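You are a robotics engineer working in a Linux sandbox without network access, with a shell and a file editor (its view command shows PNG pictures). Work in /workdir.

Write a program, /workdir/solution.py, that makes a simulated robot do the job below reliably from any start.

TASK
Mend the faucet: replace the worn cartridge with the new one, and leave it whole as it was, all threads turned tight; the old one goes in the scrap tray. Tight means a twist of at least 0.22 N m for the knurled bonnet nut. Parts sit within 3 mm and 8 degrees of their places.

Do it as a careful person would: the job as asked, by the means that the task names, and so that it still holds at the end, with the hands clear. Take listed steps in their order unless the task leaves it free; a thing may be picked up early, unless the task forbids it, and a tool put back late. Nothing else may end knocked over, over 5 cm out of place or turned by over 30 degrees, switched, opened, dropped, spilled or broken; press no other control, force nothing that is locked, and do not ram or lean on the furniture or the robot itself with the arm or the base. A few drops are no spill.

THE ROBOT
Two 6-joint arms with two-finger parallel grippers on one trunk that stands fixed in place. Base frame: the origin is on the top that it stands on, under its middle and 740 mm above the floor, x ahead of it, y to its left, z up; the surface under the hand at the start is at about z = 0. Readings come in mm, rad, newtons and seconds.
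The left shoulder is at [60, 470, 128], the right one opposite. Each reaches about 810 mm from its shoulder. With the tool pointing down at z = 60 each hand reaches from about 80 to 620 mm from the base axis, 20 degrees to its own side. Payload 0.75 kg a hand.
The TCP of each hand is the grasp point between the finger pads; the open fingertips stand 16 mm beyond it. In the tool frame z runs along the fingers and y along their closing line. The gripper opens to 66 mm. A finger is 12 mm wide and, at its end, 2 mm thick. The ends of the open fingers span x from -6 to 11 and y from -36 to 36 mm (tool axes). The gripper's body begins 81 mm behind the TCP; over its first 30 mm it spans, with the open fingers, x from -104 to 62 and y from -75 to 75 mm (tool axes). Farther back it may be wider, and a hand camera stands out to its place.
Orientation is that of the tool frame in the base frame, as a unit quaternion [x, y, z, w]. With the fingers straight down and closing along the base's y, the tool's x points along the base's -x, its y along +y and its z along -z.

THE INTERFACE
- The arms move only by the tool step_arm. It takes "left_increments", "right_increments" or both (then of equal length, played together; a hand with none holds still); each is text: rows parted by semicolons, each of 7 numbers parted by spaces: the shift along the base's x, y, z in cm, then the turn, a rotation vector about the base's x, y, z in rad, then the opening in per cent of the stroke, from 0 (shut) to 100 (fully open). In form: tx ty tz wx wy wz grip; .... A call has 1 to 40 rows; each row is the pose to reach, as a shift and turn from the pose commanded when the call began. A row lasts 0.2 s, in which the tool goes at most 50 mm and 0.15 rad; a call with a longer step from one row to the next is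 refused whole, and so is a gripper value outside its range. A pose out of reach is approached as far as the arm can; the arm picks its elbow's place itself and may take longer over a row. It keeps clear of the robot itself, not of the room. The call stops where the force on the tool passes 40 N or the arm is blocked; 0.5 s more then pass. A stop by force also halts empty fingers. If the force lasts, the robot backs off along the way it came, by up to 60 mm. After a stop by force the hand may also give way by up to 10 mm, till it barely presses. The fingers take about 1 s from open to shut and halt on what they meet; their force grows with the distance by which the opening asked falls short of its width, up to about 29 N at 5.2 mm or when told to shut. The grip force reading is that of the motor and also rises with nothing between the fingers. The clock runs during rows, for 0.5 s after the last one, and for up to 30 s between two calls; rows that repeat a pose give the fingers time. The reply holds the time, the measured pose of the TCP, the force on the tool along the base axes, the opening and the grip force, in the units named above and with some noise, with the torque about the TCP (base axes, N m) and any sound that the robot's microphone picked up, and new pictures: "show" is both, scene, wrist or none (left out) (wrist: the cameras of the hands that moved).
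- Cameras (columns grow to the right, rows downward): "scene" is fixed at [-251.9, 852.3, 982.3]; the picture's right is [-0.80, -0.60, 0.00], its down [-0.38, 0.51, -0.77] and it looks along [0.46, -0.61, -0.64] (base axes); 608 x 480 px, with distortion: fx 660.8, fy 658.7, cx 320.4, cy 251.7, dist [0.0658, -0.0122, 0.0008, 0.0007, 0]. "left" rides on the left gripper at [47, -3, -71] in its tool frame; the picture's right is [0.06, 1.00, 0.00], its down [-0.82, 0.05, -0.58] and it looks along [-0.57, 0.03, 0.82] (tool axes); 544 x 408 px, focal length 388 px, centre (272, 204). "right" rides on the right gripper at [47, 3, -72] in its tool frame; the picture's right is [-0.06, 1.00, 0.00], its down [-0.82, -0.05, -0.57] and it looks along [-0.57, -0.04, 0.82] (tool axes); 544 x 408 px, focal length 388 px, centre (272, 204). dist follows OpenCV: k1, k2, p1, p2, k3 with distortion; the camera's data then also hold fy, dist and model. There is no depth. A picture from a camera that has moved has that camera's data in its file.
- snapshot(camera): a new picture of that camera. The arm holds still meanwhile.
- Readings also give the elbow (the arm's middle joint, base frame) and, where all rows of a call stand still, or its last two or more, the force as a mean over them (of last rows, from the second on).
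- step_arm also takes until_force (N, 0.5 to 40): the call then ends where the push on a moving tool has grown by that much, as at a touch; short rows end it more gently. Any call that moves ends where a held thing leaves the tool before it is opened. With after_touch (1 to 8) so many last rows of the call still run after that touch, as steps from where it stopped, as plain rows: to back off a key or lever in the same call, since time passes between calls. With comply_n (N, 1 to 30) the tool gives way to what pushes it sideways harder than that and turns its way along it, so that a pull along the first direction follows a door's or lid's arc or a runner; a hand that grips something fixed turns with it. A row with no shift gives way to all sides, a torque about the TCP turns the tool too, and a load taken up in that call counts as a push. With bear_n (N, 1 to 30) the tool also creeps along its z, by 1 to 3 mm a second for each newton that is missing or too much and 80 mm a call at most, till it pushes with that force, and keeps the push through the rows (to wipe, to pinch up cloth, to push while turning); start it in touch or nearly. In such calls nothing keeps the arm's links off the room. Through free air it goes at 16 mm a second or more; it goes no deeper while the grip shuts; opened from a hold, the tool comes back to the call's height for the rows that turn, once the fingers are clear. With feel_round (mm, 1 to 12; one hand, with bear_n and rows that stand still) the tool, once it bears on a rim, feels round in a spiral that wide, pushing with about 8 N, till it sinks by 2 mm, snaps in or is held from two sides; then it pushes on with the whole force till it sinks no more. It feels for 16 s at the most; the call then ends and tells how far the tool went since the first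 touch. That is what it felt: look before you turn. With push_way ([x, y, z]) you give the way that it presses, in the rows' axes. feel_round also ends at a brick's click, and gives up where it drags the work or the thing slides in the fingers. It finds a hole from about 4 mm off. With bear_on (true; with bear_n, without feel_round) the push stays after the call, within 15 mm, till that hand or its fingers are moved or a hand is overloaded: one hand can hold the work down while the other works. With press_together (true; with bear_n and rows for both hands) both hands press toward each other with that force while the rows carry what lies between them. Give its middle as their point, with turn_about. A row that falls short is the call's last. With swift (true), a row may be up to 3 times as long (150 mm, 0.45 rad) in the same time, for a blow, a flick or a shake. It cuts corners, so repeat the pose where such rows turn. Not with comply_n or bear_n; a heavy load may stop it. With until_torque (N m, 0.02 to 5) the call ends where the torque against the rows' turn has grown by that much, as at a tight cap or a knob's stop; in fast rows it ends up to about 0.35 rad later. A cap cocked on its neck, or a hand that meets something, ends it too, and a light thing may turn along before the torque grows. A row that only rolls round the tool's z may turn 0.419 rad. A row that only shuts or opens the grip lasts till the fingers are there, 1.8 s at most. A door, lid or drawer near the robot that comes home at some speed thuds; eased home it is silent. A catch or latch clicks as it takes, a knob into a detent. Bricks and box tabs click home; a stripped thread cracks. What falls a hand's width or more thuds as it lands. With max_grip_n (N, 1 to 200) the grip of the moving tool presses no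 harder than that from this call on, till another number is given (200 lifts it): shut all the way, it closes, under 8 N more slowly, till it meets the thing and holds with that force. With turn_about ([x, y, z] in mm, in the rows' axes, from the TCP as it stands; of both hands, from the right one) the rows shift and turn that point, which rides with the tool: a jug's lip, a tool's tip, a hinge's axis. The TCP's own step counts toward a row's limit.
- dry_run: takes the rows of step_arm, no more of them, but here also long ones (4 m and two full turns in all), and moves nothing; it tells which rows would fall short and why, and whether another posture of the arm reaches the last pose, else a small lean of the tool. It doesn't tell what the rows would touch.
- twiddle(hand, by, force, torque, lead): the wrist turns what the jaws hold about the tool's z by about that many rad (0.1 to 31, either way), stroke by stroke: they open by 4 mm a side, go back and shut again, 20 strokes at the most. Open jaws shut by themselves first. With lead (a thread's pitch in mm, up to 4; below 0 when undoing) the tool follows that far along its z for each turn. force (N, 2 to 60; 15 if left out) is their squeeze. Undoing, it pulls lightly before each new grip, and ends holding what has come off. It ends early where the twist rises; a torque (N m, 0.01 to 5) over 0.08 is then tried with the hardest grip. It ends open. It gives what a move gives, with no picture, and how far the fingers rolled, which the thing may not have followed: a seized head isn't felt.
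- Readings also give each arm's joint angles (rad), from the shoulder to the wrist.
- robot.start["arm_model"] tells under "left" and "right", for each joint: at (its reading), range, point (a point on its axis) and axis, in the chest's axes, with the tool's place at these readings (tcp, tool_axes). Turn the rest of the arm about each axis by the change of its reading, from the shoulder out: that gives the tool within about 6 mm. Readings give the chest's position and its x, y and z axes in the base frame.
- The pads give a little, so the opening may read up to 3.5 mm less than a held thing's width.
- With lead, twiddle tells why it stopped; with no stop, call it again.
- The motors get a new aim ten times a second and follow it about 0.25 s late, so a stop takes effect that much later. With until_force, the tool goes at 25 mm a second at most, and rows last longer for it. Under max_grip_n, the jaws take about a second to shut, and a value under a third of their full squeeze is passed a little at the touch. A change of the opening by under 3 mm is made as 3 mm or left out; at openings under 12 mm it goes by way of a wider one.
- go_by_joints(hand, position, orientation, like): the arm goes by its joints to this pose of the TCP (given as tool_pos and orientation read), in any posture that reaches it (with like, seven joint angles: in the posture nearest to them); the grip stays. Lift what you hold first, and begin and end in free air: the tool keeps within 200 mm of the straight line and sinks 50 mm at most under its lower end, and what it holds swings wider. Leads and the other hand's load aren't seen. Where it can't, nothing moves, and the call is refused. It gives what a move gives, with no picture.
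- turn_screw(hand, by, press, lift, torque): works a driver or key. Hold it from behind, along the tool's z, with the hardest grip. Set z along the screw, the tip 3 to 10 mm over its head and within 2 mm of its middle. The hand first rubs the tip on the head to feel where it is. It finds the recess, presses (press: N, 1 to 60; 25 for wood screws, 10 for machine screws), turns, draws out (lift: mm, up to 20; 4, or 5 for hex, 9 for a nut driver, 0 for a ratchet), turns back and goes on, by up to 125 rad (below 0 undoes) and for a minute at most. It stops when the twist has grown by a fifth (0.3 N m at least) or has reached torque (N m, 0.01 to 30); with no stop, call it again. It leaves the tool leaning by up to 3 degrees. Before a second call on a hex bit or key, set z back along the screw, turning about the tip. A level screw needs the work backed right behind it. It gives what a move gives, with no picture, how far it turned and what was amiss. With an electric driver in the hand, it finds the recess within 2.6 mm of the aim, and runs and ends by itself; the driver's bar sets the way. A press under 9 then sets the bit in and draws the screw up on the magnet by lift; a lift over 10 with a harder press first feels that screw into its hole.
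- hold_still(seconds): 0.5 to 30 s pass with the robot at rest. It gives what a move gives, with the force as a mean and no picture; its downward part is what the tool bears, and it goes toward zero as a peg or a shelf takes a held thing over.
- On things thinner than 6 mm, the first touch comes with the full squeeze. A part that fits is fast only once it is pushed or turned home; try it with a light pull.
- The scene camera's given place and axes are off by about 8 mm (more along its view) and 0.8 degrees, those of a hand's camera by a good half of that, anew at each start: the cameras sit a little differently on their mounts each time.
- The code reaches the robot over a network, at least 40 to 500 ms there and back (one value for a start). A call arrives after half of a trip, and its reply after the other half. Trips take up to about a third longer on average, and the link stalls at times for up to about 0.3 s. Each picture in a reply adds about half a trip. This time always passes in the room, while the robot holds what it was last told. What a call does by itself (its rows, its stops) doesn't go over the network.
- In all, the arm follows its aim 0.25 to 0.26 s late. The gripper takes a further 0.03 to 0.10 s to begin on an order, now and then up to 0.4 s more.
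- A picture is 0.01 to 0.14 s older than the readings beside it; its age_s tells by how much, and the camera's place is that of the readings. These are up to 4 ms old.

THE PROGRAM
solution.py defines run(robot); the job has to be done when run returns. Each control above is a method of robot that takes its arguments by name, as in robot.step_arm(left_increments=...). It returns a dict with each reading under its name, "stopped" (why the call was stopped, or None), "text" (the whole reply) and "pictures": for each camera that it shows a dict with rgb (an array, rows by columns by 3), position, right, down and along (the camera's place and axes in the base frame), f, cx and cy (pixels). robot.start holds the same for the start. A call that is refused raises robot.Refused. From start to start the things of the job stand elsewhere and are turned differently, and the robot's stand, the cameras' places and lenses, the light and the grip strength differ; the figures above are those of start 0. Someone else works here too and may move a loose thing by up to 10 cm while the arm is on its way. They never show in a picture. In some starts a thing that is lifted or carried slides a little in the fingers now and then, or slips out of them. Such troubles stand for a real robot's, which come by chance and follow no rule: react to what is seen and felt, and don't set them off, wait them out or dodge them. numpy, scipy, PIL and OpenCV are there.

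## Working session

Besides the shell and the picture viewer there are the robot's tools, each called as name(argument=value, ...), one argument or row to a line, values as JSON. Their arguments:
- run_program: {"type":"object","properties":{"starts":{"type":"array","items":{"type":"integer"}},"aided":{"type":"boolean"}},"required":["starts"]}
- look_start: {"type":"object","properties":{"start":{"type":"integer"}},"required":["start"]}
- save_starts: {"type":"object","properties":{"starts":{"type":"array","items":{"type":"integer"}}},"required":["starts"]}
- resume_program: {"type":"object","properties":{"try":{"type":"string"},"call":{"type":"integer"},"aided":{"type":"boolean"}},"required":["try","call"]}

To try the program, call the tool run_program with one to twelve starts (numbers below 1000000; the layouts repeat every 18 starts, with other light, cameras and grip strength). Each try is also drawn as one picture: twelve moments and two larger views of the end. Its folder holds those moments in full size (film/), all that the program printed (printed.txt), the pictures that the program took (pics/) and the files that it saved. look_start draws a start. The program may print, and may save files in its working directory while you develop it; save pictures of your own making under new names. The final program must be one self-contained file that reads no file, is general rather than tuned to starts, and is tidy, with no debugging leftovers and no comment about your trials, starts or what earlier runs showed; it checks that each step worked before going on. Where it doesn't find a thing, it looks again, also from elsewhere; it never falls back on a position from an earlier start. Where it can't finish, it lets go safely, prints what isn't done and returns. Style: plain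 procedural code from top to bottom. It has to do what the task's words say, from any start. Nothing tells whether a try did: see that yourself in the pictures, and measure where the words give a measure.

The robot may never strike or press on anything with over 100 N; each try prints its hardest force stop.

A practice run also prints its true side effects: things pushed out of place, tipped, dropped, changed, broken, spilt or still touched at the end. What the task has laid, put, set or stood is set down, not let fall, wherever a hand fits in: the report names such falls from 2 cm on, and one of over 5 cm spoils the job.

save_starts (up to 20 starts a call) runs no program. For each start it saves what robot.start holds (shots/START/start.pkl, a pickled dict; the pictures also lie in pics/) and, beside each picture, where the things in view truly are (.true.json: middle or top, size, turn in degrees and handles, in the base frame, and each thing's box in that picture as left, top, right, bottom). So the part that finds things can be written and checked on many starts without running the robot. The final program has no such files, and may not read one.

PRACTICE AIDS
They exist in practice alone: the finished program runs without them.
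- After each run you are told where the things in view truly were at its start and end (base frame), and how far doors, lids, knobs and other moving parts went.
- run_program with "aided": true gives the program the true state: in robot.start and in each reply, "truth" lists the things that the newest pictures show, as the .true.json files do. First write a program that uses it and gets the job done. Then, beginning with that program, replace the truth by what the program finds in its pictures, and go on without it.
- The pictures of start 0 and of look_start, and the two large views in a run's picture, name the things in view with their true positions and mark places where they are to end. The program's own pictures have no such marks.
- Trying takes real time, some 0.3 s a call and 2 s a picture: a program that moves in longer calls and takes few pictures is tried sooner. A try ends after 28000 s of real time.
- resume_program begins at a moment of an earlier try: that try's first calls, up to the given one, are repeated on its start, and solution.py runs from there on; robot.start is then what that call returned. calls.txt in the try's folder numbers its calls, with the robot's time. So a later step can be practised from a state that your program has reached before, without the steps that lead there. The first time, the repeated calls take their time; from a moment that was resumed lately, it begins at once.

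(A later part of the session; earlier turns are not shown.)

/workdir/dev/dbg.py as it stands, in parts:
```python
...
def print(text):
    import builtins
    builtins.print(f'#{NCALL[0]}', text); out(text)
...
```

resume_program(
  try="064_start8011",
  call=491,
  aided=true,
)

```text
start 8011: the program ran to its end; ended at 846 s after 1 calls; force stops 0; side effects: wj lever is still touched; picture: runs/069_start8011/film.png
truly, at the start (base frame, mm): faucet middle [290.0, 57.0, 59.0], turned -106.0 degrees; new cartridge middle [355.0, 275.0, 37.0], turned -6.0 degrees; chrome dome cap middle [324.0, 47.0, 121.0], turned -106.0 degrees; chrome lever handle middle [287.0, 57.0, 150.0], turned -106.0 degrees; scrap tray top [328.0, -228.0, 4.0], turned -73.0 degrees; scrap tray middle [328.0, -228.0, 15.0], turned -73.0 degrees; white parts tray middle [359.0, 308.0, 8.0], turned -92.0 degrees; faucet leaflet middle [587.0, 289.0, 133.0], turned -88.0 degrees
truly, at the end (base frame, mm): faucet middle [290.0, 56.0, 59.0], turned -106.0 degrees; chrome dome cap middle [324.0, 46.0, 121.0], turned -106.0 degrees; chrome lever handle middle [288.0, 54.0, 186.0], turned -106.0 degrees; worn cartridge middle [328.0, -226.0, 37.0], turned -125.0 degrees; scrap tray top [328.0, -228.0, 4.0], turned -73.0 degrees; white parts tray middle [359.0, 308.0, 8.0], turned -92.0 degrees; scrap tray middle [328.0, -228.0, 15.0], turned -73.0 degrees; faucet leaflet middle [587.0, 289.0, 133.0], turned -88.0 degrees; orange crew t-shirt middle [557.0, -418.0, 44.0], its own corners (two of the hem, then the upper outer ends) [[463.0, -425.0, 3.0], [567.0, -399.0, 2.0], [476.0, -546.0, 12.0], [488.0, -358.0, 1.0]], the middle of its top edge [667.0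, -449.0, 5.0], 12% lying open
{'left_tool_pos': [325.3, 49.2, 206.6], 'left_orientation': [0.118, 0.993, 0.025, 0.0], 'left_wrist_force': [-5.5, 8.3, -3.9], 'left_wrist_torque': [-0.06, -0.01, -0.06], 'left_grip_width': 41.6, 'left_grip_force': 32.7} 845.3
]
right_elbow: [-28.0, -472.0, 421.1]
left joints allow a turn about the tool's z of: [3.84, -2.269]
chest position: [-0.1, -0.2, 127.9]
chest axes: [[1.0, 0.0, 0.0], [0.0, 1.0, 0.0], [0.0, 0.0, 1.0]]
[('chrome dome cap', [324.0, 46.0, 121.0], -106.0, 0, [107.0, 135.0]), ('chrome lever handle', [288.0, 54.0, 186.0], -106.0, 24, [149.0, 223.0])]
```

resume_program(
  try="064_start8011",
  call=506,
  aided=true,
)

```text
start 8011: the program ran to its end; ended at 864 s after 1 calls; force stops 0; side effects: wj lever is still touched; picture: runs/070_start8011/film.png
truly, at the start (base frame, mm): faucet middle [290.0, 57.0, 59.0], turned -106.0 degrees; new cartridge middle [355.0, 275.0, 37.0], turned -6.0 degrees; chrome dome cap middle [324.0, 47.0, 121.0], turned -106.0 degrees; chrome lever handle middle [287.0, 57.0, 150.0], turned -106.0 degrees; scrap tray top [328.0, -228.0, 4.0], turned -73.0 degrees; scrap tray middle [328.0, -228.0, 15.0], turned -73.0 degrees; white parts tray middle [359.0, 308.0, 8.0], turned -92.0 degrees; faucet leaflet middle [587.0, 289.0, 133.0], turned -88.0 degrees
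truly, at the end (base frame, mm): faucet middle [290.0, 56.0, 59.0], turned -106.0 degrees; chrome dome cap middle [324.0, 46.0, 121.0], turned -106.0 degrees; chrome lever handle middle [299.0, 54.0, 148.0], turned -105.0 degrees; worn cartridge middle [328.0, -226.0, 37.0], turned -125.0 degrees; scrap tray top [328.0, -228.0, 4.0], turned -73.0 degrees; white parts tray middle [359.0, 308.0, 8.0], turned -92.0 degrees; scrap tray middle [328.0, -228.0, 15.0], turned -73.0 degrees; faucet leaflet middle [587.0, 289.0, 133.0], turned -88.0 degrees; orange crew t-shirt middle [557.0, -418.0, 44.0], its own corners (two of the hem, then the upper outer ends) [[463.0, -425.0, 3.0], [567.0, -399.0, 2.0], [476.0, -546.0, 12.0], [488.0, -358.0, 1.0]], the middle of its top edge [667.0, -449.0, 5.0], 12% lying open
{'left_tool_pos': [333.1, 51.7, 174.5], 'left_orientation': [0.111, 0.975, 0.022, -0.193], 'left_wrist_force': [2.5, -3.9, 4.7], 'left_wrist_torque': [0.19, 0.05, 0.04], 'left_grip_width': 40.6, 'left_grip_force': 29.3} 863.5
]
right_elbow: [-28.0, -472.0, 421.1]
left joints allow a turn about the tool's z of: [3.84, -2.269]
chest position: [-0.1, -0.2, 127.9]
chest axes: [[1.0, 0.0, 0.0], [0.0, 1.0, 0.0], [0.0, 0.0, 1.0]]
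[('chrome dome cap', [324.0, 46.0, 121.0], -106.0, 0, [107.0, 135.0]), ('chrome lever handle', [299.0, 54.0, 148.0], -105.0, 43, [97.0, 199.0])]
```

```bash
cd /workdir; cat > solution.py <<'EOF'
def run(robot):
    r = robot.start
    print({k: r[k] for k in r if k.startswith('left_') and 'joint' not in k and 'elbow' not in k}, r['clock'])
    r = robot.snapshot(camera='left')
    print([(t['name'], t['centre'], t['yaw'], t['tilt'], t['foot_top_z']) for t in r['truth'] if 'lever' in t['name']])
EOF
for r in runs/05[4-8]*/trace.txt runs/062*/trace.txt; do n=$(grep -c 'press_home' $r); [ $n -gt 0 ] && echo "$r $n"; done; ls runs/05[4-8]*/trace.txt runs/062*/trace.txt | wc -l
```

```text
runs/056_start4022/trace.txt 15
runs/057_start5017/trace.txt 23
runs/062_start6009/trace.txt 39
runs/062_start7017/trace.txt 19
32
```

resume_program(
  try="064_start8011",
  call=494,
  aided=true,
)

```text
start 8011: the program ran to its end; ended at 851 s after 1 calls; force stops 0; side effects: wj lever is still touched; picture: runs/071_start8011/film.png
truly, at the start (base frame, mm): faucet middle [290.0, 57.0, 59.0], turned -106.0 degrees; new cartridge middle [355.0, 275.0, 37.0], turned -6.0 degrees; chrome dome cap middle [324.0, 47.0, 121.0], turned -106.0 degrees; chrome lever handle middle [287.0, 57.0, 150.0], turned -106.0 degrees; scrap tray top [328.0, -228.0, 4.0], turned -73.0 degrees; scrap tray middle [328.0, -228.0, 15.0], turned -73.0 degrees; white parts tray middle [359.0, 308.0, 8.0], turned -92.0 degrees; faucet leaflet middle [587.0, 289.0, 133.0], turned -88.0 degrees
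truly, at the end (base frame, mm): faucet middle [290.0, 56.0, 59.0], turned -106.0 degrees; chrome dome cap middle [324.0, 46.0, 121.0], turned -106.0 degrees; chrome lever handle middle [287.0, 56.0, 194.0], turned -106.0 degrees; worn cartridge middle [328.0, -226.0, 37.0], turned -125.0 degrees; scrap tray top [328.0, -228.0, 4.0], turned -73.0 degrees; white parts tray middle [359.0, 308.0, 8.0], turned -92.0 degrees; scrap tray middle [328.0, -228.0, 15.0], turned -73.0 degrees; faucet leaflet middle [587.0, 289.0, 133.0], turned -88.0 degrees; orange crew t-shirt middle [557.0, -418.0, 44.0], its own corners (two of the hem, then the upper outer ends) [[463.0, -425.0, 3.0], [567.0, -399.0, 2.0], [476.0, -546.0, 12.0], [488.0, -358.0, 1.0]], the middle of its top edge [667.0, -449.0, 5.0], 12% lying open
{'left_tool_pos': [329.5, 52.4, 206.9], 'left_orientation': [0.13, 0.983, -0.055, -0.116], 'left_wrist_force': [-7.1, 8.0, -3.9], 'left_wrist_torque': [-0.01, -0.11, 0.08], 'left_grip_width': 41.6, 'left_grip_force': 32.5} 850.8
[('chrome lever handle', [287.0, 56.0, 194.0], -106.0, 15, [166.0, 222.0])]
```

resume_program(
  try="064_start8011",
  call=496,
  aided=true,
)

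```text
start 8011: the program ran to its end; ended at 854 s after 1 calls; force stops 0; side effects: wj lever is still touched; picture: runs/072_start8011/film.png
truly, at the start (base frame, mm): faucet middle [290.0, 57.0, 59.0], turned -106.0 degrees; new cartridge middle [355.0, 275.0, 37.0], turned -6.0 degrees; chrome dome cap middle [324.0, 47.0, 121.0], turned -106.0 degrees; chrome lever handle middle [287.0, 57.0, 150.0], turned -106.0 degrees; scrap tray top [328.0, -228.0, 4.0], turned -73.0 degrees; scrap tray middle [328.0, -228.0, 15.0], turned -73.0 degrees; white parts tray middle [359.0, 308.0, 8.0], turned -92.0 degrees; faucet leaflet middle [587.0, 289.0, 133.0], turned -88.0 degrees
truly, at the end (base frame, mm): faucet middle [290.0, 56.0, 59.0], turned -106.0 degrees; chrome dome cap middle [324.0, 46.0, 121.0], turned -106.0 degrees; chrome lever handle middle [286.0, 60.0, 133.0], turned -107.0 degrees; worn cartridge middle [328.0, -226.0, 37.0], turned -125.0 degrees; scrap tray top [328.0, -228.0, 4.0], turned -73.0 degrees; white parts tray middle [359.0, 308.0, 8.0], turned -92.0 degrees; scrap tray middle [328.0, -228.0, 15.0], turned -73.0 degrees; faucet leaflet middle [587.0, 289.0, 133.0], turned -88.0 degrees; orange crew t-shirt middle [557.0, -418.0, 44.0], its own corners (two of the hem, then the upper outer ends) [[463.0, -425.0, 3.0], [567.0, -399.0, 2.0], [476.0, -546.0, 12.0], [488.0, -358.0, 1.0]], the middle of its top edge [667.0, -449.0, 5.0], 12% lying open
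{'left_tool_pos': [320.2, 55.7, 158.2], 'left_orientation': [0.116, 0.966, 0.054, -0.225], 'left_wrist_force': [-4.3, 1.8, 5.7], 'left_wrist_torque': [-0.17, -0.06, -0.02], 'left_grip_width': 40.6, 'left_grip_force': 29.4} 853.4
[('chrome lever handle', [286.0, 60.0, 133.0], -107.0, 40, [84.0, 181.0])]
```

```bash
cd /workdir; wc -l src/*.py; cat src/f_handle.py
```

```text
   405 src/a_base.py
   270 src/b_vision.py
   148 src/c_parts.py
   139 src/d_calib.py
   201 src/e_find.py
   294 src/ea_fallen.py
   378 src/f_handle.py
   241 src/fa_recover.py
   267 src/g_job.py
  2343 total


# ---------------------------------------------------------------- gripping and setting down

def grasp_pose(part, place, yaw, tilt):
    """The tool's pose for holding a part that stands at place; the nut is held on the wrist's axis."""
    middle = PAD * (0, 0, 1) if part is NUT else PAD
    return pointing(carry(place, (0, 0, part["hold"] + tilt / 20)), yaw, tilt) @ pose(-middle)


def approach(hand, part):
    """The hand's yaw and the least tilt with which it can lift a part out of its seat."""
    faucet = state[hand]["faucet"]
    yaws = [bearing(hand, faucet[:2, 3])[0]]
    if part is LEVER:
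        yaws = [heading(faucet) + side + swing for swing in (0, 15, -15, 30, -30) for side in (90, -90)]
    lifted = raised(faucet, part["mouth"] + 8)
    choices = [(tilt + rank, yaw, tilt) for rank, yaw in enumerate(yaws) for tilt in range(0, 50, 2)
               if stretch(hand, grasp_pose(part, lifted, yaw, tilt)) <= REACH]
    if not choices:
        raise Trouble(f"the faucet is out of the {hand} hand's reach")
    return min(choices)[1:]


def hang_over(hand, goal, above, point=(0, 0, 0)):
    """Come to rest straight above a pose."""
    travel(hand, raised(goal, above + 20))
    over = within_reach(hand, raised(goal, above))
    move(hand, over, rest=0)
    settle(hand, over, 1.5, point)


def come_down(hand, goal, within=0.7, point=(0, 0, 0)):
    move(hand, goal, pace=12, rest=0)
    settle(hand, goal, within, point)


def reach_round(hand, part, goal):
    """Lower the open hand round a part, after a last look that it still stands where it was found."""
    hang_over(hand, goal, part["height"] - part["hold"] + 16)
    sought, place = state["stage"], state[hand]["faucet"]
    if part["name"] in state["places"]:
        sought, place = part, state["places"][part["name"]]
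    found, agreeing = fit_upright(look(hand), sought, place)
    top = (0, 0, 0.8 * sought["height"])
    if agreeing < 0.45 or np.linalg.norm((carry(found, top) - carry(place, top))[:2]) > 5:
        raise Setback(f"the {sought['name']} has been moved")
    come_down(hand, goal)


def shut_on(hand, part):
    """Shut the fingers on a part; where they meet something wider below it, again a little higher."""
    set_grip(hand, 0)
    if read(hand, "grip_width") > part["width"] + 3:
        higher = raised(tool_now(hand), 3)
        set_grip(hand, FULL_OPENING)
        lift(hand, 15)
        come_down(hand, higher)
        set_grip(hand, 0)
    if abs(read(hand, "grip_width") - part["width"]) > 3:
        raise Setback(f"the {hand} hand did not get hold of the {part['name']}")


def note_grip(hand, part, place, tilt):
    """Note how a part taken at place lies in the hand; the fingers set it straight between them."""
    grip = inverse(tool_now(hand)) @ place
    middle = carry(grip, (0, 0, part["hold"]))
    askew = np.degrees(np.arctan2(grip[1, 2], -grip[2, 2]))
    grip = pose(middle * (1, 0, 1), (-askew, 0, 0)) @ pose(-middle) @ grip
    state[hand].update(holding=part, shape=part["shape"], width=part["width"], grip=grip, tilt=tilt, strain=np.zeros(6))


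def grasp(hand, part, place, yaw, tilt):
    reach_round(hand, part, grasp_pose(part, place, yaw, tilt))
    shut_on(hand, part)
    note_grip(hand, part, place, tilt)


def lift(hand, rise, pace=15):
    move(hand, within_reach(hand, raised(tool_now(hand), rise)), pace)


def ease(hand):
    """Take back what the arm was told to go and could not, till it only just presses or pulls."""
    strain, state[hand]["strain"] = state[hand]["strain"], np.zeros(6)
    for _ in range(4):
        if -np.sign(strain[2]) * push_force(hand) > 8:
            glide(hand, -strain / 4, rest=1)


def open_hand(hand):
    ease(hand)
    state[hand]["holding"] = None
    set_grip(hand, FULL_OPENING)


def along_dots(view, shape, place):
    """A part's pose, turned about its axis to suit the pair of dots on its top if it has one."""
    in_camera = inverse(camera_of(view)) @ place
    dots = find_dots(view, in_camera, shape(inverse(in_camera)[:3, 3])[1], 14)
    if len(dots) != 2:
        return place
    points, pixels = zip(*dots)
    first, second = on_level(view, pixels, carry(place, points)[:, 2:])
    x, y, _ = (second - first) @ place[:3, :3]
    return place @ pose(turn=(0, 0, np.degrees(np.arctan2(y, x))))


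def check_grip(hand):
    """Measure how the held part lies in the fingers."""
    arm, view = state[hand], look(hand)
    check_hold(hand)
    part, tool = arm["holding"], tool_of(view)
    pivot = tool @ pose(PAD, (0, arm["tilt"], 0))
    best, most = None, 0
    for slide, swing in sorted(product(range(-12, 13, 3), range(-18, 19, 6)), key=lambda s: np.hypot(s[0], s[1] / 2)):
        for twist in (0, -9, 9) if len(part["yaws"]) > 1 else (0,):
            guess = pivot @ pose((0, 0, slide), (0, swing, twist)) @ inverse(pivot) @ tool @ arm["grip"]
            found, agreeing = fit_part(view, arm["shape"], guess, pivot, (3, 0.7, 3, 1.5, 3, 8), (14, 8, 4, 3, 3))
            slid = inverse(pivot) @ found @ inverse(tool @ arm["grip"]) @ pivot
            agreeing -= 0.007 * np.hypot(np.linalg.norm(slid[:3, 3]), np.linalg.norm(turn_of(slid)) / 1.5)
            if agreeing > most:
                best, most = found, agreeing
        if most > 0.74:
            break
    if most > 0.53:
        arm["grip"] = inverse(tool) @ along_dots(view, arm["shape"], best)
    return most


def beyond(vector, length):
    """The part of a vector that exceeds a length."""
    return vector * (1 - length / max(np.linalg.norm(vector), length))


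def creep(hand, stride, line=None):
    """A short step up or down: with the held part kept on the plumb line through a pose or,
    where the hand is guided by what it touches, giving way sideways and to the part's tilt."""
    tool, force = tool_now(hand), read(hand, "wrist_force")[:2]
    if line is None:
        cocking = read(hand, "wrist_torque")[:2] * (state[hand]["holding"] is not None)
        row = np.r_[0.25 * beyond(force, 5), stride, 2 * beyond(cocking, 0.15), 0]
    else:
        aside = 0.6 * beyond((line - held_pose(hand))[:2, 3], 0.6) + 0.4 * beyond(force, 12)
        row = np.r_[aside, stride, 0.4 * beyond(turn_of(line @ inverse(held_pose(hand))), 0.7)]
    stopped = glide(hand, row, rest=2)["stopped"]
    state[hand]["strain"] = np.zeros(6) if stopped else state[hand]["strain"] + row + np.r_[gap_to(hand, tool)]
    check_hold(hand)
    if stopped:
        raise Setback(f"the {hand} hand was stopped ({stopped})")


def hover(hand, place, gap, above, within):
    """Bring the held part to gap above a pose; returns the push that is read in free air."""
    grip = state[hand]["grip"]
    goal = raised(place, gap) @ inverse(grip)
    hang_over(hand, goal, above, grip[:3, 3])
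    come_down(hand, goal, within, grip[:3, 3])
    state[hand]["strain"] = np.zeros(6)
    return np.clip(push_force(hand), 1, 8)


def set_down(hand, place):
    """Lower the held part till it stands at place, and let go of it."""
    part = state[hand]["holding"]
    travel(hand, raised(place, 60) @ inverse(state[hand]["grip"]))
    check_grip(hand)
    free = hover(hand, place, 9, 12, 2.5)
    for _ in range(14):
        creep(hand, -2.5, place)
        if push_force(hand) > free + 5.5 or underside(hand) < place[2, 3] - 5:
            break
    if underside(hand) > place[2, 3] + 5:
        check_grip(hand)
    if underside(hand) > place[2, 3] + 8:
        points, room = state[hand]["bench"]
        np.minimum(room, np.linalg.norm(points - place[:2, 3], axis=1) - 40, out=room)
        raise Setback(f"something is in the way of the {part['name']}")
    state["places"][part["name"]] = standing(*held_pose(hand)[:2, 3], place[2, 3], heading(held_pose(hand)))
    open_hand(hand)
    move(hand, tool_now(hand) @ pose((0, 0, -25)), pace=10, rest=0)
    lift(hand, part["height"] - part["hold"] + 20)


def grip_yaw(hand, part, place, yaw):
    """The hand's yaw on a part at place that will be this yaw on the faucet; a round part
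    is taken from another side where the fingers would not keep clear of its neighbours."""
    faucet, outward = state[hand]["faucet"], bearing(hand, place[:2, 3])[0]
    matching = yaw + heading(place) - heading(faucet)
    if len(part["yaws"]) > 1:
        return matching
    slab = np.vstack([np.linspace(a, b, 8) for a, b in zip(SLAB, np.roll(SLAB, -1, 0))])
    others = np.vstack([taken(part), carry(faucet, np.c_[0.8 * slab, np.zeros(len(slab))])[:, :2]])
    yaws = [outward + swing for swing in (0, 30, -30, 60, -60, 90)]
    if abs(wrap(matching - outward)) < 45:
        yaws.insert(0, matching)
    ends = [carry(standing(*place[:2, 3], 0, each), [(0, -42, 0), (0, 42, 0)])[:, None, :2] for each in yaws]
    return yaws[np.argmax([min(np.linalg.norm(end - others, axis=2).min(), 38) for end in ends])]


def pick_up(hand, part, yaw, tilt):
    """Take a part from the bench so that it will suit the faucet when the hand is at yaw."""
    place = state["places"][part["name"]]
    for _ in range(4):
        if part is NEW:
            place = find_key(hand, place)
        found = locate(hand, part, place, grip_yaw(hand, part, place, yaw), tilt)
        if part is NEW:
            found = found @ pose(turn=(0, 0, 90 * round(wrap(heading(place) - heading(found)) / 90)))
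        still = np.linalg.norm((found - place)[:2, 3]) < 15 and abs(wrap(heading(found) - heading(place))) < 15
        place = state["places"][part["name"]] = found
        if still:
            break
    turned = grip_yaw(hand, part, place, yaw)
    grasp(hand, part, standing(*place[:3, 3], turned - yaw + heading(state[hand]["faucet"])), turned, tilt)
    lift(hand, 30, pace=8)


# ---------------------------------------------------------------- taking parts off the faucet

def faucet_balls(faucet):
    """Balls that cover the faucet's body, its spout and, if it is on, the lever on its way up."""
    balls = [(0, 0, z, 30) for z in (55, 85, 115, 145)] + [(0, y, 80, 24) for y in (-40, -65, -90, -110)]
    balls = np.array(balls + [(0, y, z, 18) for y in (-40, -65, -90) for z in (156, 185) if state["stage"] is WHOLE])
    return np.c_[carry(faucet, balls[:, :3]), balls[:, 3]]


def clearance(balls, others):
    """The least gap between two sets of balls, and between the big ones and the low things on the bench."""
    gaps = np.linalg.norm(balls[:, None, :3] - others[:, :3], axis=2) - balls[:, None, 3] - others[:, 3]
    return min(gaps.min(), (balls[:, 2] - balls[:, 3])[balls[:, 3] > 20].min() - 30)


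def pressing_pose(helper):
    """A pose with the shut fingertips on the slab, clear of the faucet and the working hand."""
    hand, faucet = other(helper), state[helper]["faucet"]
    working = faucet @ inverse(state[hand]["faucet"]) @ tool_now(hand)
    others = np.vstack([faucet_balls(faucet)]
                       + [hand_balls(raised(working, rise), read(hand, "grip_width")) for rise in (0, 45)])
    outward = bearing(helper, faucet[:2, 3])[0]
    choices = []
    for x, y, swing, tilt, spin in product((-60, 60), (-40, -10, 20), range(-75, 76, 15),
                                           (20, 30, 40, 50), range(-135, 136, 45)):
        tool = pointing(carry(faucet, (x, y, SLAB_TOP)), outward + swing, tilt)
        tool = tool @ pose(turn=(0, 0, spin)) @ pose(-TIPS)
        room = min(clearance(hand_balls(tool @ pose((0, 0, -back)), 0), others) for back in (0, 50, 100))
        if room > 5 and stretch(helper, tool) <= REACH:
            choices.append((min(room, 22) - tilt / 5 - abs(swing) / 30 - abs(y + 10) / 30, tool))
    for _, tool in sorted(choices, key=lambda choice: -choice[0]):
        if route_leeway(helper, [tool @ pose((0, 0, -100)), tool]) > 0.1:
            return tool
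    raise Trouble(f"the {helper} hand finds no room to hold the faucet down")


def hold_down(helper):
    """Press the faucet on the bench."""
    tool = pressing_pose(helper)
    set_grip(helper, 0)
    state[helper]["retreat"] = tool @ pose((0, 0, -100))
    move(helper, state[helper]["retreat"])
    come_down(helper, raised(tool, 10), 3)
    for _ in range(25):
        creep(helper, -4 if push_force(helper) < 17 else -2)
        if push_force(helper) > 23 or np.linalg.norm(read(helper, "wrist_force")) > 32:
            return
        if gap_to(helper, tool)[0][2] > 14:
            break
    raise Setback(f"the {helper} hand missed the faucet's slab")


def stand_back(helper):
    """Take a hand that holds the faucet down out of the way."""
    if "retreat" in state[helper]:
        ease(helper)
        move(helper, state[helper]["retreat"], pace=20)
        del state[helper]["retreat"]
        move(helper, parking_pose(helper))
        open_hand(helper)
        state[helper]["parked"] = True


def pull(hand, most):
    """Pull the held part up out of its seat, till it is out or the pull is this hard."""
    line, mouth = held_pose(hand), state[hand]["holding"]["mouth"]
    for _ in range(30):
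        if underside(hand) > mouth + 2:
            state[hand]["strain"] = np.zeros(6)
            return True
        if push_force(hand) < -most or np.linalg.norm(read(hand, "wrist_force")) > 36:
            break
        creep(hand, 3.5 if push_force(hand) > -25 else 2, None if push_force(hand) < -8 else line)
    ease(hand)
    return False


def draw_out(hand):
    """Draw the held part out of its seat; where it sits tight, the other hand holds the faucet down."""
    if not pull(hand, 14):
        hold_down(other(hand))
        if not pull(hand, 34):
            raise Setback(f"the {state[hand]['holding']['name']} does not come off")
    carry_clear(hand)
    stand_back(other(hand))


def note_off(hand):
    """Note that the part in this hand has left its seat."""
    part = state[hand]["holding"]
    state["places"][part["name"]] = held_pose(hand)
    state["stage"] = EMPTY if part in (WORN, NEW) else OPENED


def carry_clear(hand):
    """Lift a part that has come off the faucet till it can pass over it."""
    part = state[hand]["holding"]
    note_off(hand)
    lift(hand, part["clear"] - lowest(part, held_pose(hand)) + 5, pace=10)


def take_off(hand, part):
    yaw, tilt = approach(hand, part)
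    faucet = locate_faucet(hand, yaw, tilt)
    grasp(hand, part, raised(faucet, part["seat"]), yaw, tilt)
    draw_out(hand)


# ---------------------------------------------------------------- putting parts on the faucet

def feel_in(hand, line, depth, force, offsets=((0, 0, 0),), guided=False):
    """Lower the held part till it is at depth or snaps; where it catches, keep it pressed and
    try the offsets in turn."""
    for x, y, twist in offsets:
        idle = 0
        for _ in range(40):
            if state["snapped"] or underside(hand) < depth:
                return True
            pressing = push_force(hand) > force or np.linalg.norm(read(hand, "wrist_force")) > 35
            idle += pressing
            if idle > (3 if len(offsets) > 1 else 1):
                break
            creep(hand, 0 if pressing else -2.5, None if guided else line @ pose((x, y, 0), (0, 0, twist)))
    return False


def ring(radius, angles):
    return [(radius * np.cos(angle), radius * np.sin(angle), 0) for angle in np.radians(angles)]


def put_on(hand, part):
    """Fetch a part and start it into its seat, afresh a little to one side where it catches;
    returns the seat's pose."""
    yaw, tilt = approach(hand, part)
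    faucet = locate_faucet(hand, yaw, tilt)
    seat = raised(faucet, part["seat"])
    if part is LEVER:
        stem, agreeing = fit_upright(state["view"], dict(NEW, shape=stem_shape), raised(faucet, NEW["seat"]))
        if agreeing > 0.6:
            seat = seat @ pose(turn=(0, 0, np.clip(beyond(wrap(heading(stem) - heading(seat)), STEM_PLAY), -5, 5)))
    pick_up(hand, part, yaw, tilt)
    offsets = [(0, 0, 0)] + [(0, 0, twist) for twist in (4, -4) if part is LEVER] + ring(1.8, range(100, 460, 60))
    gap, above = part["mouth"] + 4 - part["seat"], max(part["clear"] - part["mouth"] - 18, 10)
    for aim in [(0, 0, 0)] + ring(1.5, (0, 180, 120, 300, 240, 60)):
        travel(hand, raised(faucet, part["clear"] + 8) @ inverse(state[hand]["grip"]))
        check_grip(hand)
        state["snapped"] = False
        free = hover(hand, seat @ pose(aim), gap, above, 0.6)
        if feel_in(hand, seat @ pose(aim), faucet[2, 3] + part["entered"], free + 6, offsets):
            return seat
        if not pull(hand, 14):
            break
        lift(hand, 15, pace=8)
    raise Setback(f"the {part['name']} does not enter its seat")


def seated(hand, part):
    del state["places"][part["name"]]
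    state["stage"] = WHOLE if part is LEVER else OPENED
    open_hand(hand)
```

```bash
cd /workdir; cat src/g_job.py
```

```text
# ---------------------------------------------------------------- the nut's thread

STROKE = 290.0          # how far the wrist turns the nut with one grip
TIGHTENING = 0.38       # N m beyond what the wrist reads while the nut runs free


def nut_pose(hand):
    """Where the nut is on its thread."""
    turns = np.clip(THREAD - state["undone"], 0, THREAD) / 360
    return raised(state[hand]["faucet"], NUT["seat"] - THREAD_PITCH * turns)


def turn_nut(hand, sense, **options):
    """One stroke on the nut, anticlockwise for sense 1."""
    place = nut_pose(hand)
    goal = within_reach(hand, grasp_pose(NUT, place, bearing(hand, place[:2, 3])[0] - sense * STROKE / 2, 0))
    if np.linalg.norm(gap_to(hand, goal)[0]) > 12:
        reach_round(hand, NUT, goal)
    else:
        roll(hand, -sense * STROKE / 2 - SIDE[hand] * np.degrees(read_joints(hand)[5]), pace=23)
        settle(hand, goal, 1.0)
    shut_on(hand, NUT)
    before = read_joints(hand)[5]
    roll(hand, sense * STROKE, sense * THREAD_PITCH * STROKE / 360, **options)
    state["undone"] += sense * abs(np.degrees(read_joints(hand)[5] - before))


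def unscrew_nut(hand):
    """Undo the nut till it lifts off."""
    locate_faucet(hand, bearing(hand, state[hand]["faucet"][:2, 3])[0], 0)
    for _ in range(10):
        turn_nut(hand, 1)
        if state["undone"] > THREAD + 40:
            note_grip(hand, NUT, standing(*tool_now(hand)[:2, 3], nut_pose(hand)[2, 3]), 0)
            if pull(hand, 13):
                return carry_clear(hand)
        open_hand(hand)
    raise Trouble("the bonnet nut does not come off")


def start_nut(hand):
    """Set the nut on its thread and give it a first turn under a light push; False if it stays high."""
    seat = put_on(hand, NUT)
    for turn in (0, -35, -35):
        if turn:
            move(hand, held_pose(hand) @ pose(turn=(0, 0, turn)) @ inverse(state[hand]["grip"]))
        feel_in(hand, standing(*seat[:3, 3], heading(held_pose(hand))), seat[2, 3] - 1.5, 9)
    height = underside(hand) - seat[2, 3]
    state["undone"] = THREAD - 70
    seated(hand, NUT)
    return height < 2.5


def twist(hand):
    return read(hand, "wrist_torque")[2]


def tighten_nut(hand):
    """Run the nut down till it bears, then turn it on by small steps; False if it does not get tight
    at the end of its thread."""
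    running = []
    for _ in range(8):
        turn_nut(hand, -1, until_torque=0.15)
        if not state["reading"]["stopped"]:
            running.append(twist(hand))
        else:
            free = np.clip(np.median(running or [0.15]), 0.05, 0.3)
            twists = []
            for _ in range(20):
                glide(hand, np.r_[0, 0, 0, 1.5 * read_tool(hand)[:3, 2]], rest=3)
                twists.append(twist(hand) - free)
                if len(twists) > 1 and min(twists[-2:]) > TIGHTENING:
                    break
            if max(np.minimum(twists[1:], twists[:-1])) > TIGHTENING - 0.1:
                roll(hand, 2)
                open_hand(hand)
                lift(hand, 40)
                return state["undone"] < 240
        open_hand(hand)
    lift(hand, 40)
    return False


# ---------------------------------------------------------------- the job

def prepare():
    """Find the faucet, calibrate both hands on it and map the free bench on each side."""
    for hand in HANDS:
        park(hand)
    faucet = find_faucet()
    for hand in HANDS:
        state[hand]["faucet"] = calibrate(hand, faucet)
        state[hand]["bench"] = map_bench(hand)
        park(hand)
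    state["nearer"] = min(HANDS, key=lambda hand: bearing(hand, state[hand]["faucet"][:2, 3])[1])


def remove(hand, part):
    """Take a part in hand: off the faucet, or from where it has got to."""
    if part["name"] in state["places"]:
        pick_up(hand, part, *approach(hand, part))
    elif part is NUT:
        unscrew_nut(hand)
    else:
        take_off(hand, part)


def put_aside(hand, part):
    if part["name"] not in state["places"]:
        remove(hand, part)
        set_down(hand, free_spot(hand, part))


def scrap(hand, part):
    middle = find_scrap_tray(hand)
    remove(hand, part)
    places = [standing(*middle, TRAY_FLOOR, easy_heading(hand, middle) + swing) for swing in (0, 45, -45, 90, -90)]
    tools = [place @ inverse(state[hand]["grip"]) for place in places]
    rooms = [min(route_leeway(hand, [raised(tool, 150), tool]), 0.3) for tool in tools]
    set_down(hand, places[int(np.argmax(rooms))])
    if np.linalg.norm(find_scrap_tray(hand) - state["places"][part["name"]][:2, 3]) > 50:
        raise Setback(f"the {part['name']} is not in the scrap tray")


def fit_cartridge(hand, part):
    if state["stage"] is not EMPTY:
        return
    if part["name"] not in state["places"]:
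        state["places"][part["name"]] = spot_new_cartridge(hand)
    seat = put_on(hand, part)
    state[hand]["shape"] = shoulder_shape
    feel_in(hand, seat, seat[2, 3] - 5, 30, guided=True)
    check_grip(hand)
    if underside(hand) > seat[2, 3] + 2.5:
        ease(hand)
        feel_in(hand, seat, seat[2, 3] + 2, 28, [(0, 0, twist) for twist in (4, -4, 8, -8, 12, -12)])
        feel_in(hand, seat, seat[2, 3] - 5, 30, guided=True)
        check_grip(hand)
    if underside(hand) > seat[2, 3] + 2.5 or push_force(hand) < 15:
        raise Setback("the new cartridge does not go home")
    seated(hand, part)
    lift(hand, 45)


def screw_on(hand, part):
    if part["name"] in state["places"] and not start_nut(hand) or not tighten_nut(hand):
        state["undone"] = max(state["undone"], 0)
        put_aside(hand, part)
        raise Setback("the bonnet nut does not run down its thread")


def press_home(hand, part, seat):
    """Press a part that sits loose in its seat down with the fingertips, till it snaps."""
    yaw, tilt = approach(hand, part)
    top = pointing(carry(seat, (0, 0, part["height"])), yaw, tilt) @ pose(-TIPS)
    set_grip(hand, part["tips"])
    hang_over(hand, top, 15, TIPS)
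    come_down(hand, raised(top, 6), 1, TIPS)
    state[hand]["strain"] = np.zeros(6)
    for _ in range(30):
        if state["snapped"] or np.linalg.norm(read(hand, "wrist_force")) > 35 or gap_to(hand, top)[0][2] > 8:
            break
        creep(hand, -2.5)
    ease(hand)
    lift(hand, 40)
    set_grip(hand, FULL_OPENING)


def press_on(hand, part):
    put_aside(hand, part)
    seat = put_on(hand, part)
    feel_in(hand, seat, seat[2, 3] - 3, 22, guided=True)
    if not state["snapped"] and push_force(hand) < 8:
        raise Setback(f"the {part['name']} meets no seat")
    seated(hand, part)
    lift(hand, 45)
    if not state["snapped"]:
        press_home(hand, part, seat)
    if not state["snapped"]:
        raise Setback(f"the {part['name']} does not snap home")


def clear_hands():
    """After a setback, set down what a hand still holds and lift both clear."""
    for hand in HANDS:
        stand_back(hand)
    for hand in HANDS:
        part = state[hand]["holding"]
        if part is not None and part["name"] not in state["places"] and underside(hand) > part["seat"] + 6:
            note_off(hand)
        if part is not None and part["name"] in state["places"]:
            state["astray"][part["name"]] = held_pose(hand)[:3, 3]
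            if not has_lost(hand):
                take_away(hand)
                lay_down(hand, bench_spots(hand, part))
        if not state[hand]["parked"]:
            if read(hand, "grip_width") > 4:
                open_hand(hand)
            state[hand]["holding"] = None
            lift(hand, max(TRAVEL_HEIGHT + 10 - tool_now(hand)[2, 3], 0))
            open_hand(hand)


def let_go(hand):
    """Lower what a hand still holds till it rests on something, and release it."""
    if state[hand]["holding"] is not None:
        with suppress(Setback):
            for _ in range(60):
                if push_force(hand) > 10:
                    break
                creep(hand, -4)
        open_hand(hand)
        lift(hand, 60)


STEPS = [
    ("take off the lever", put_aside, None, LEVER),
    ("take off the dome cap", put_aside, None, CAP),
    ("unscrew the bonnet nut", put_aside, None, NUT),
    ("scrap the worn cartridge", scrap, "right", WORN),
    ("fit the new cartridge", fit_cartridge, "left", NEW),
    ("screw the bonnet nut tight", screw_on, None, NUT),
    ("press on the dome cap", press_on, None, CAP),
    ("press on the lever", press_on, None, LEVER),
]


def persist(hand, action, *arguments):
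    """Do something, and after a setback put things right and do it afresh."""
    for attempt in range(9):
        try:
            if attempt:
                clear_hands()
            for part in PARTS:
                if part["name"] in state["astray"]:
                    recover(hand, part)
            return action(*arguments)
        except Setback as setback:
            print(f"Setback: {setback}.")
    raise Trouble("there were too many setbacks")


def do_step(action, hand, part):
    hand = hand or state["nearer"]
    persist(hand, park, other(hand))
    persist(hand, action, hand, part)


def run(robot):
    set_up(robot)
    state.update(places={}, astray={}, scrap=[], stage=WHOLE, undone=0.0)
    remaining = list(STEPS)
    try:
        persist(None, prepare)
        while remaining:
            do_step(*remaining[0][1:])
            remaining.pop(0)
    except (Trouble, robot.Refused) as trouble:
        print(f"Stopped: {trouble}. Not done: " + ", ".join(words for words, *_ in remaining) + ".")
        with suppress(Trouble, robot.Refused):
            clear_hands()
    for hand in HANDS:
        with suppress(Trouble, robot.Refused):
            let_go(hand)
            park(hand)
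```

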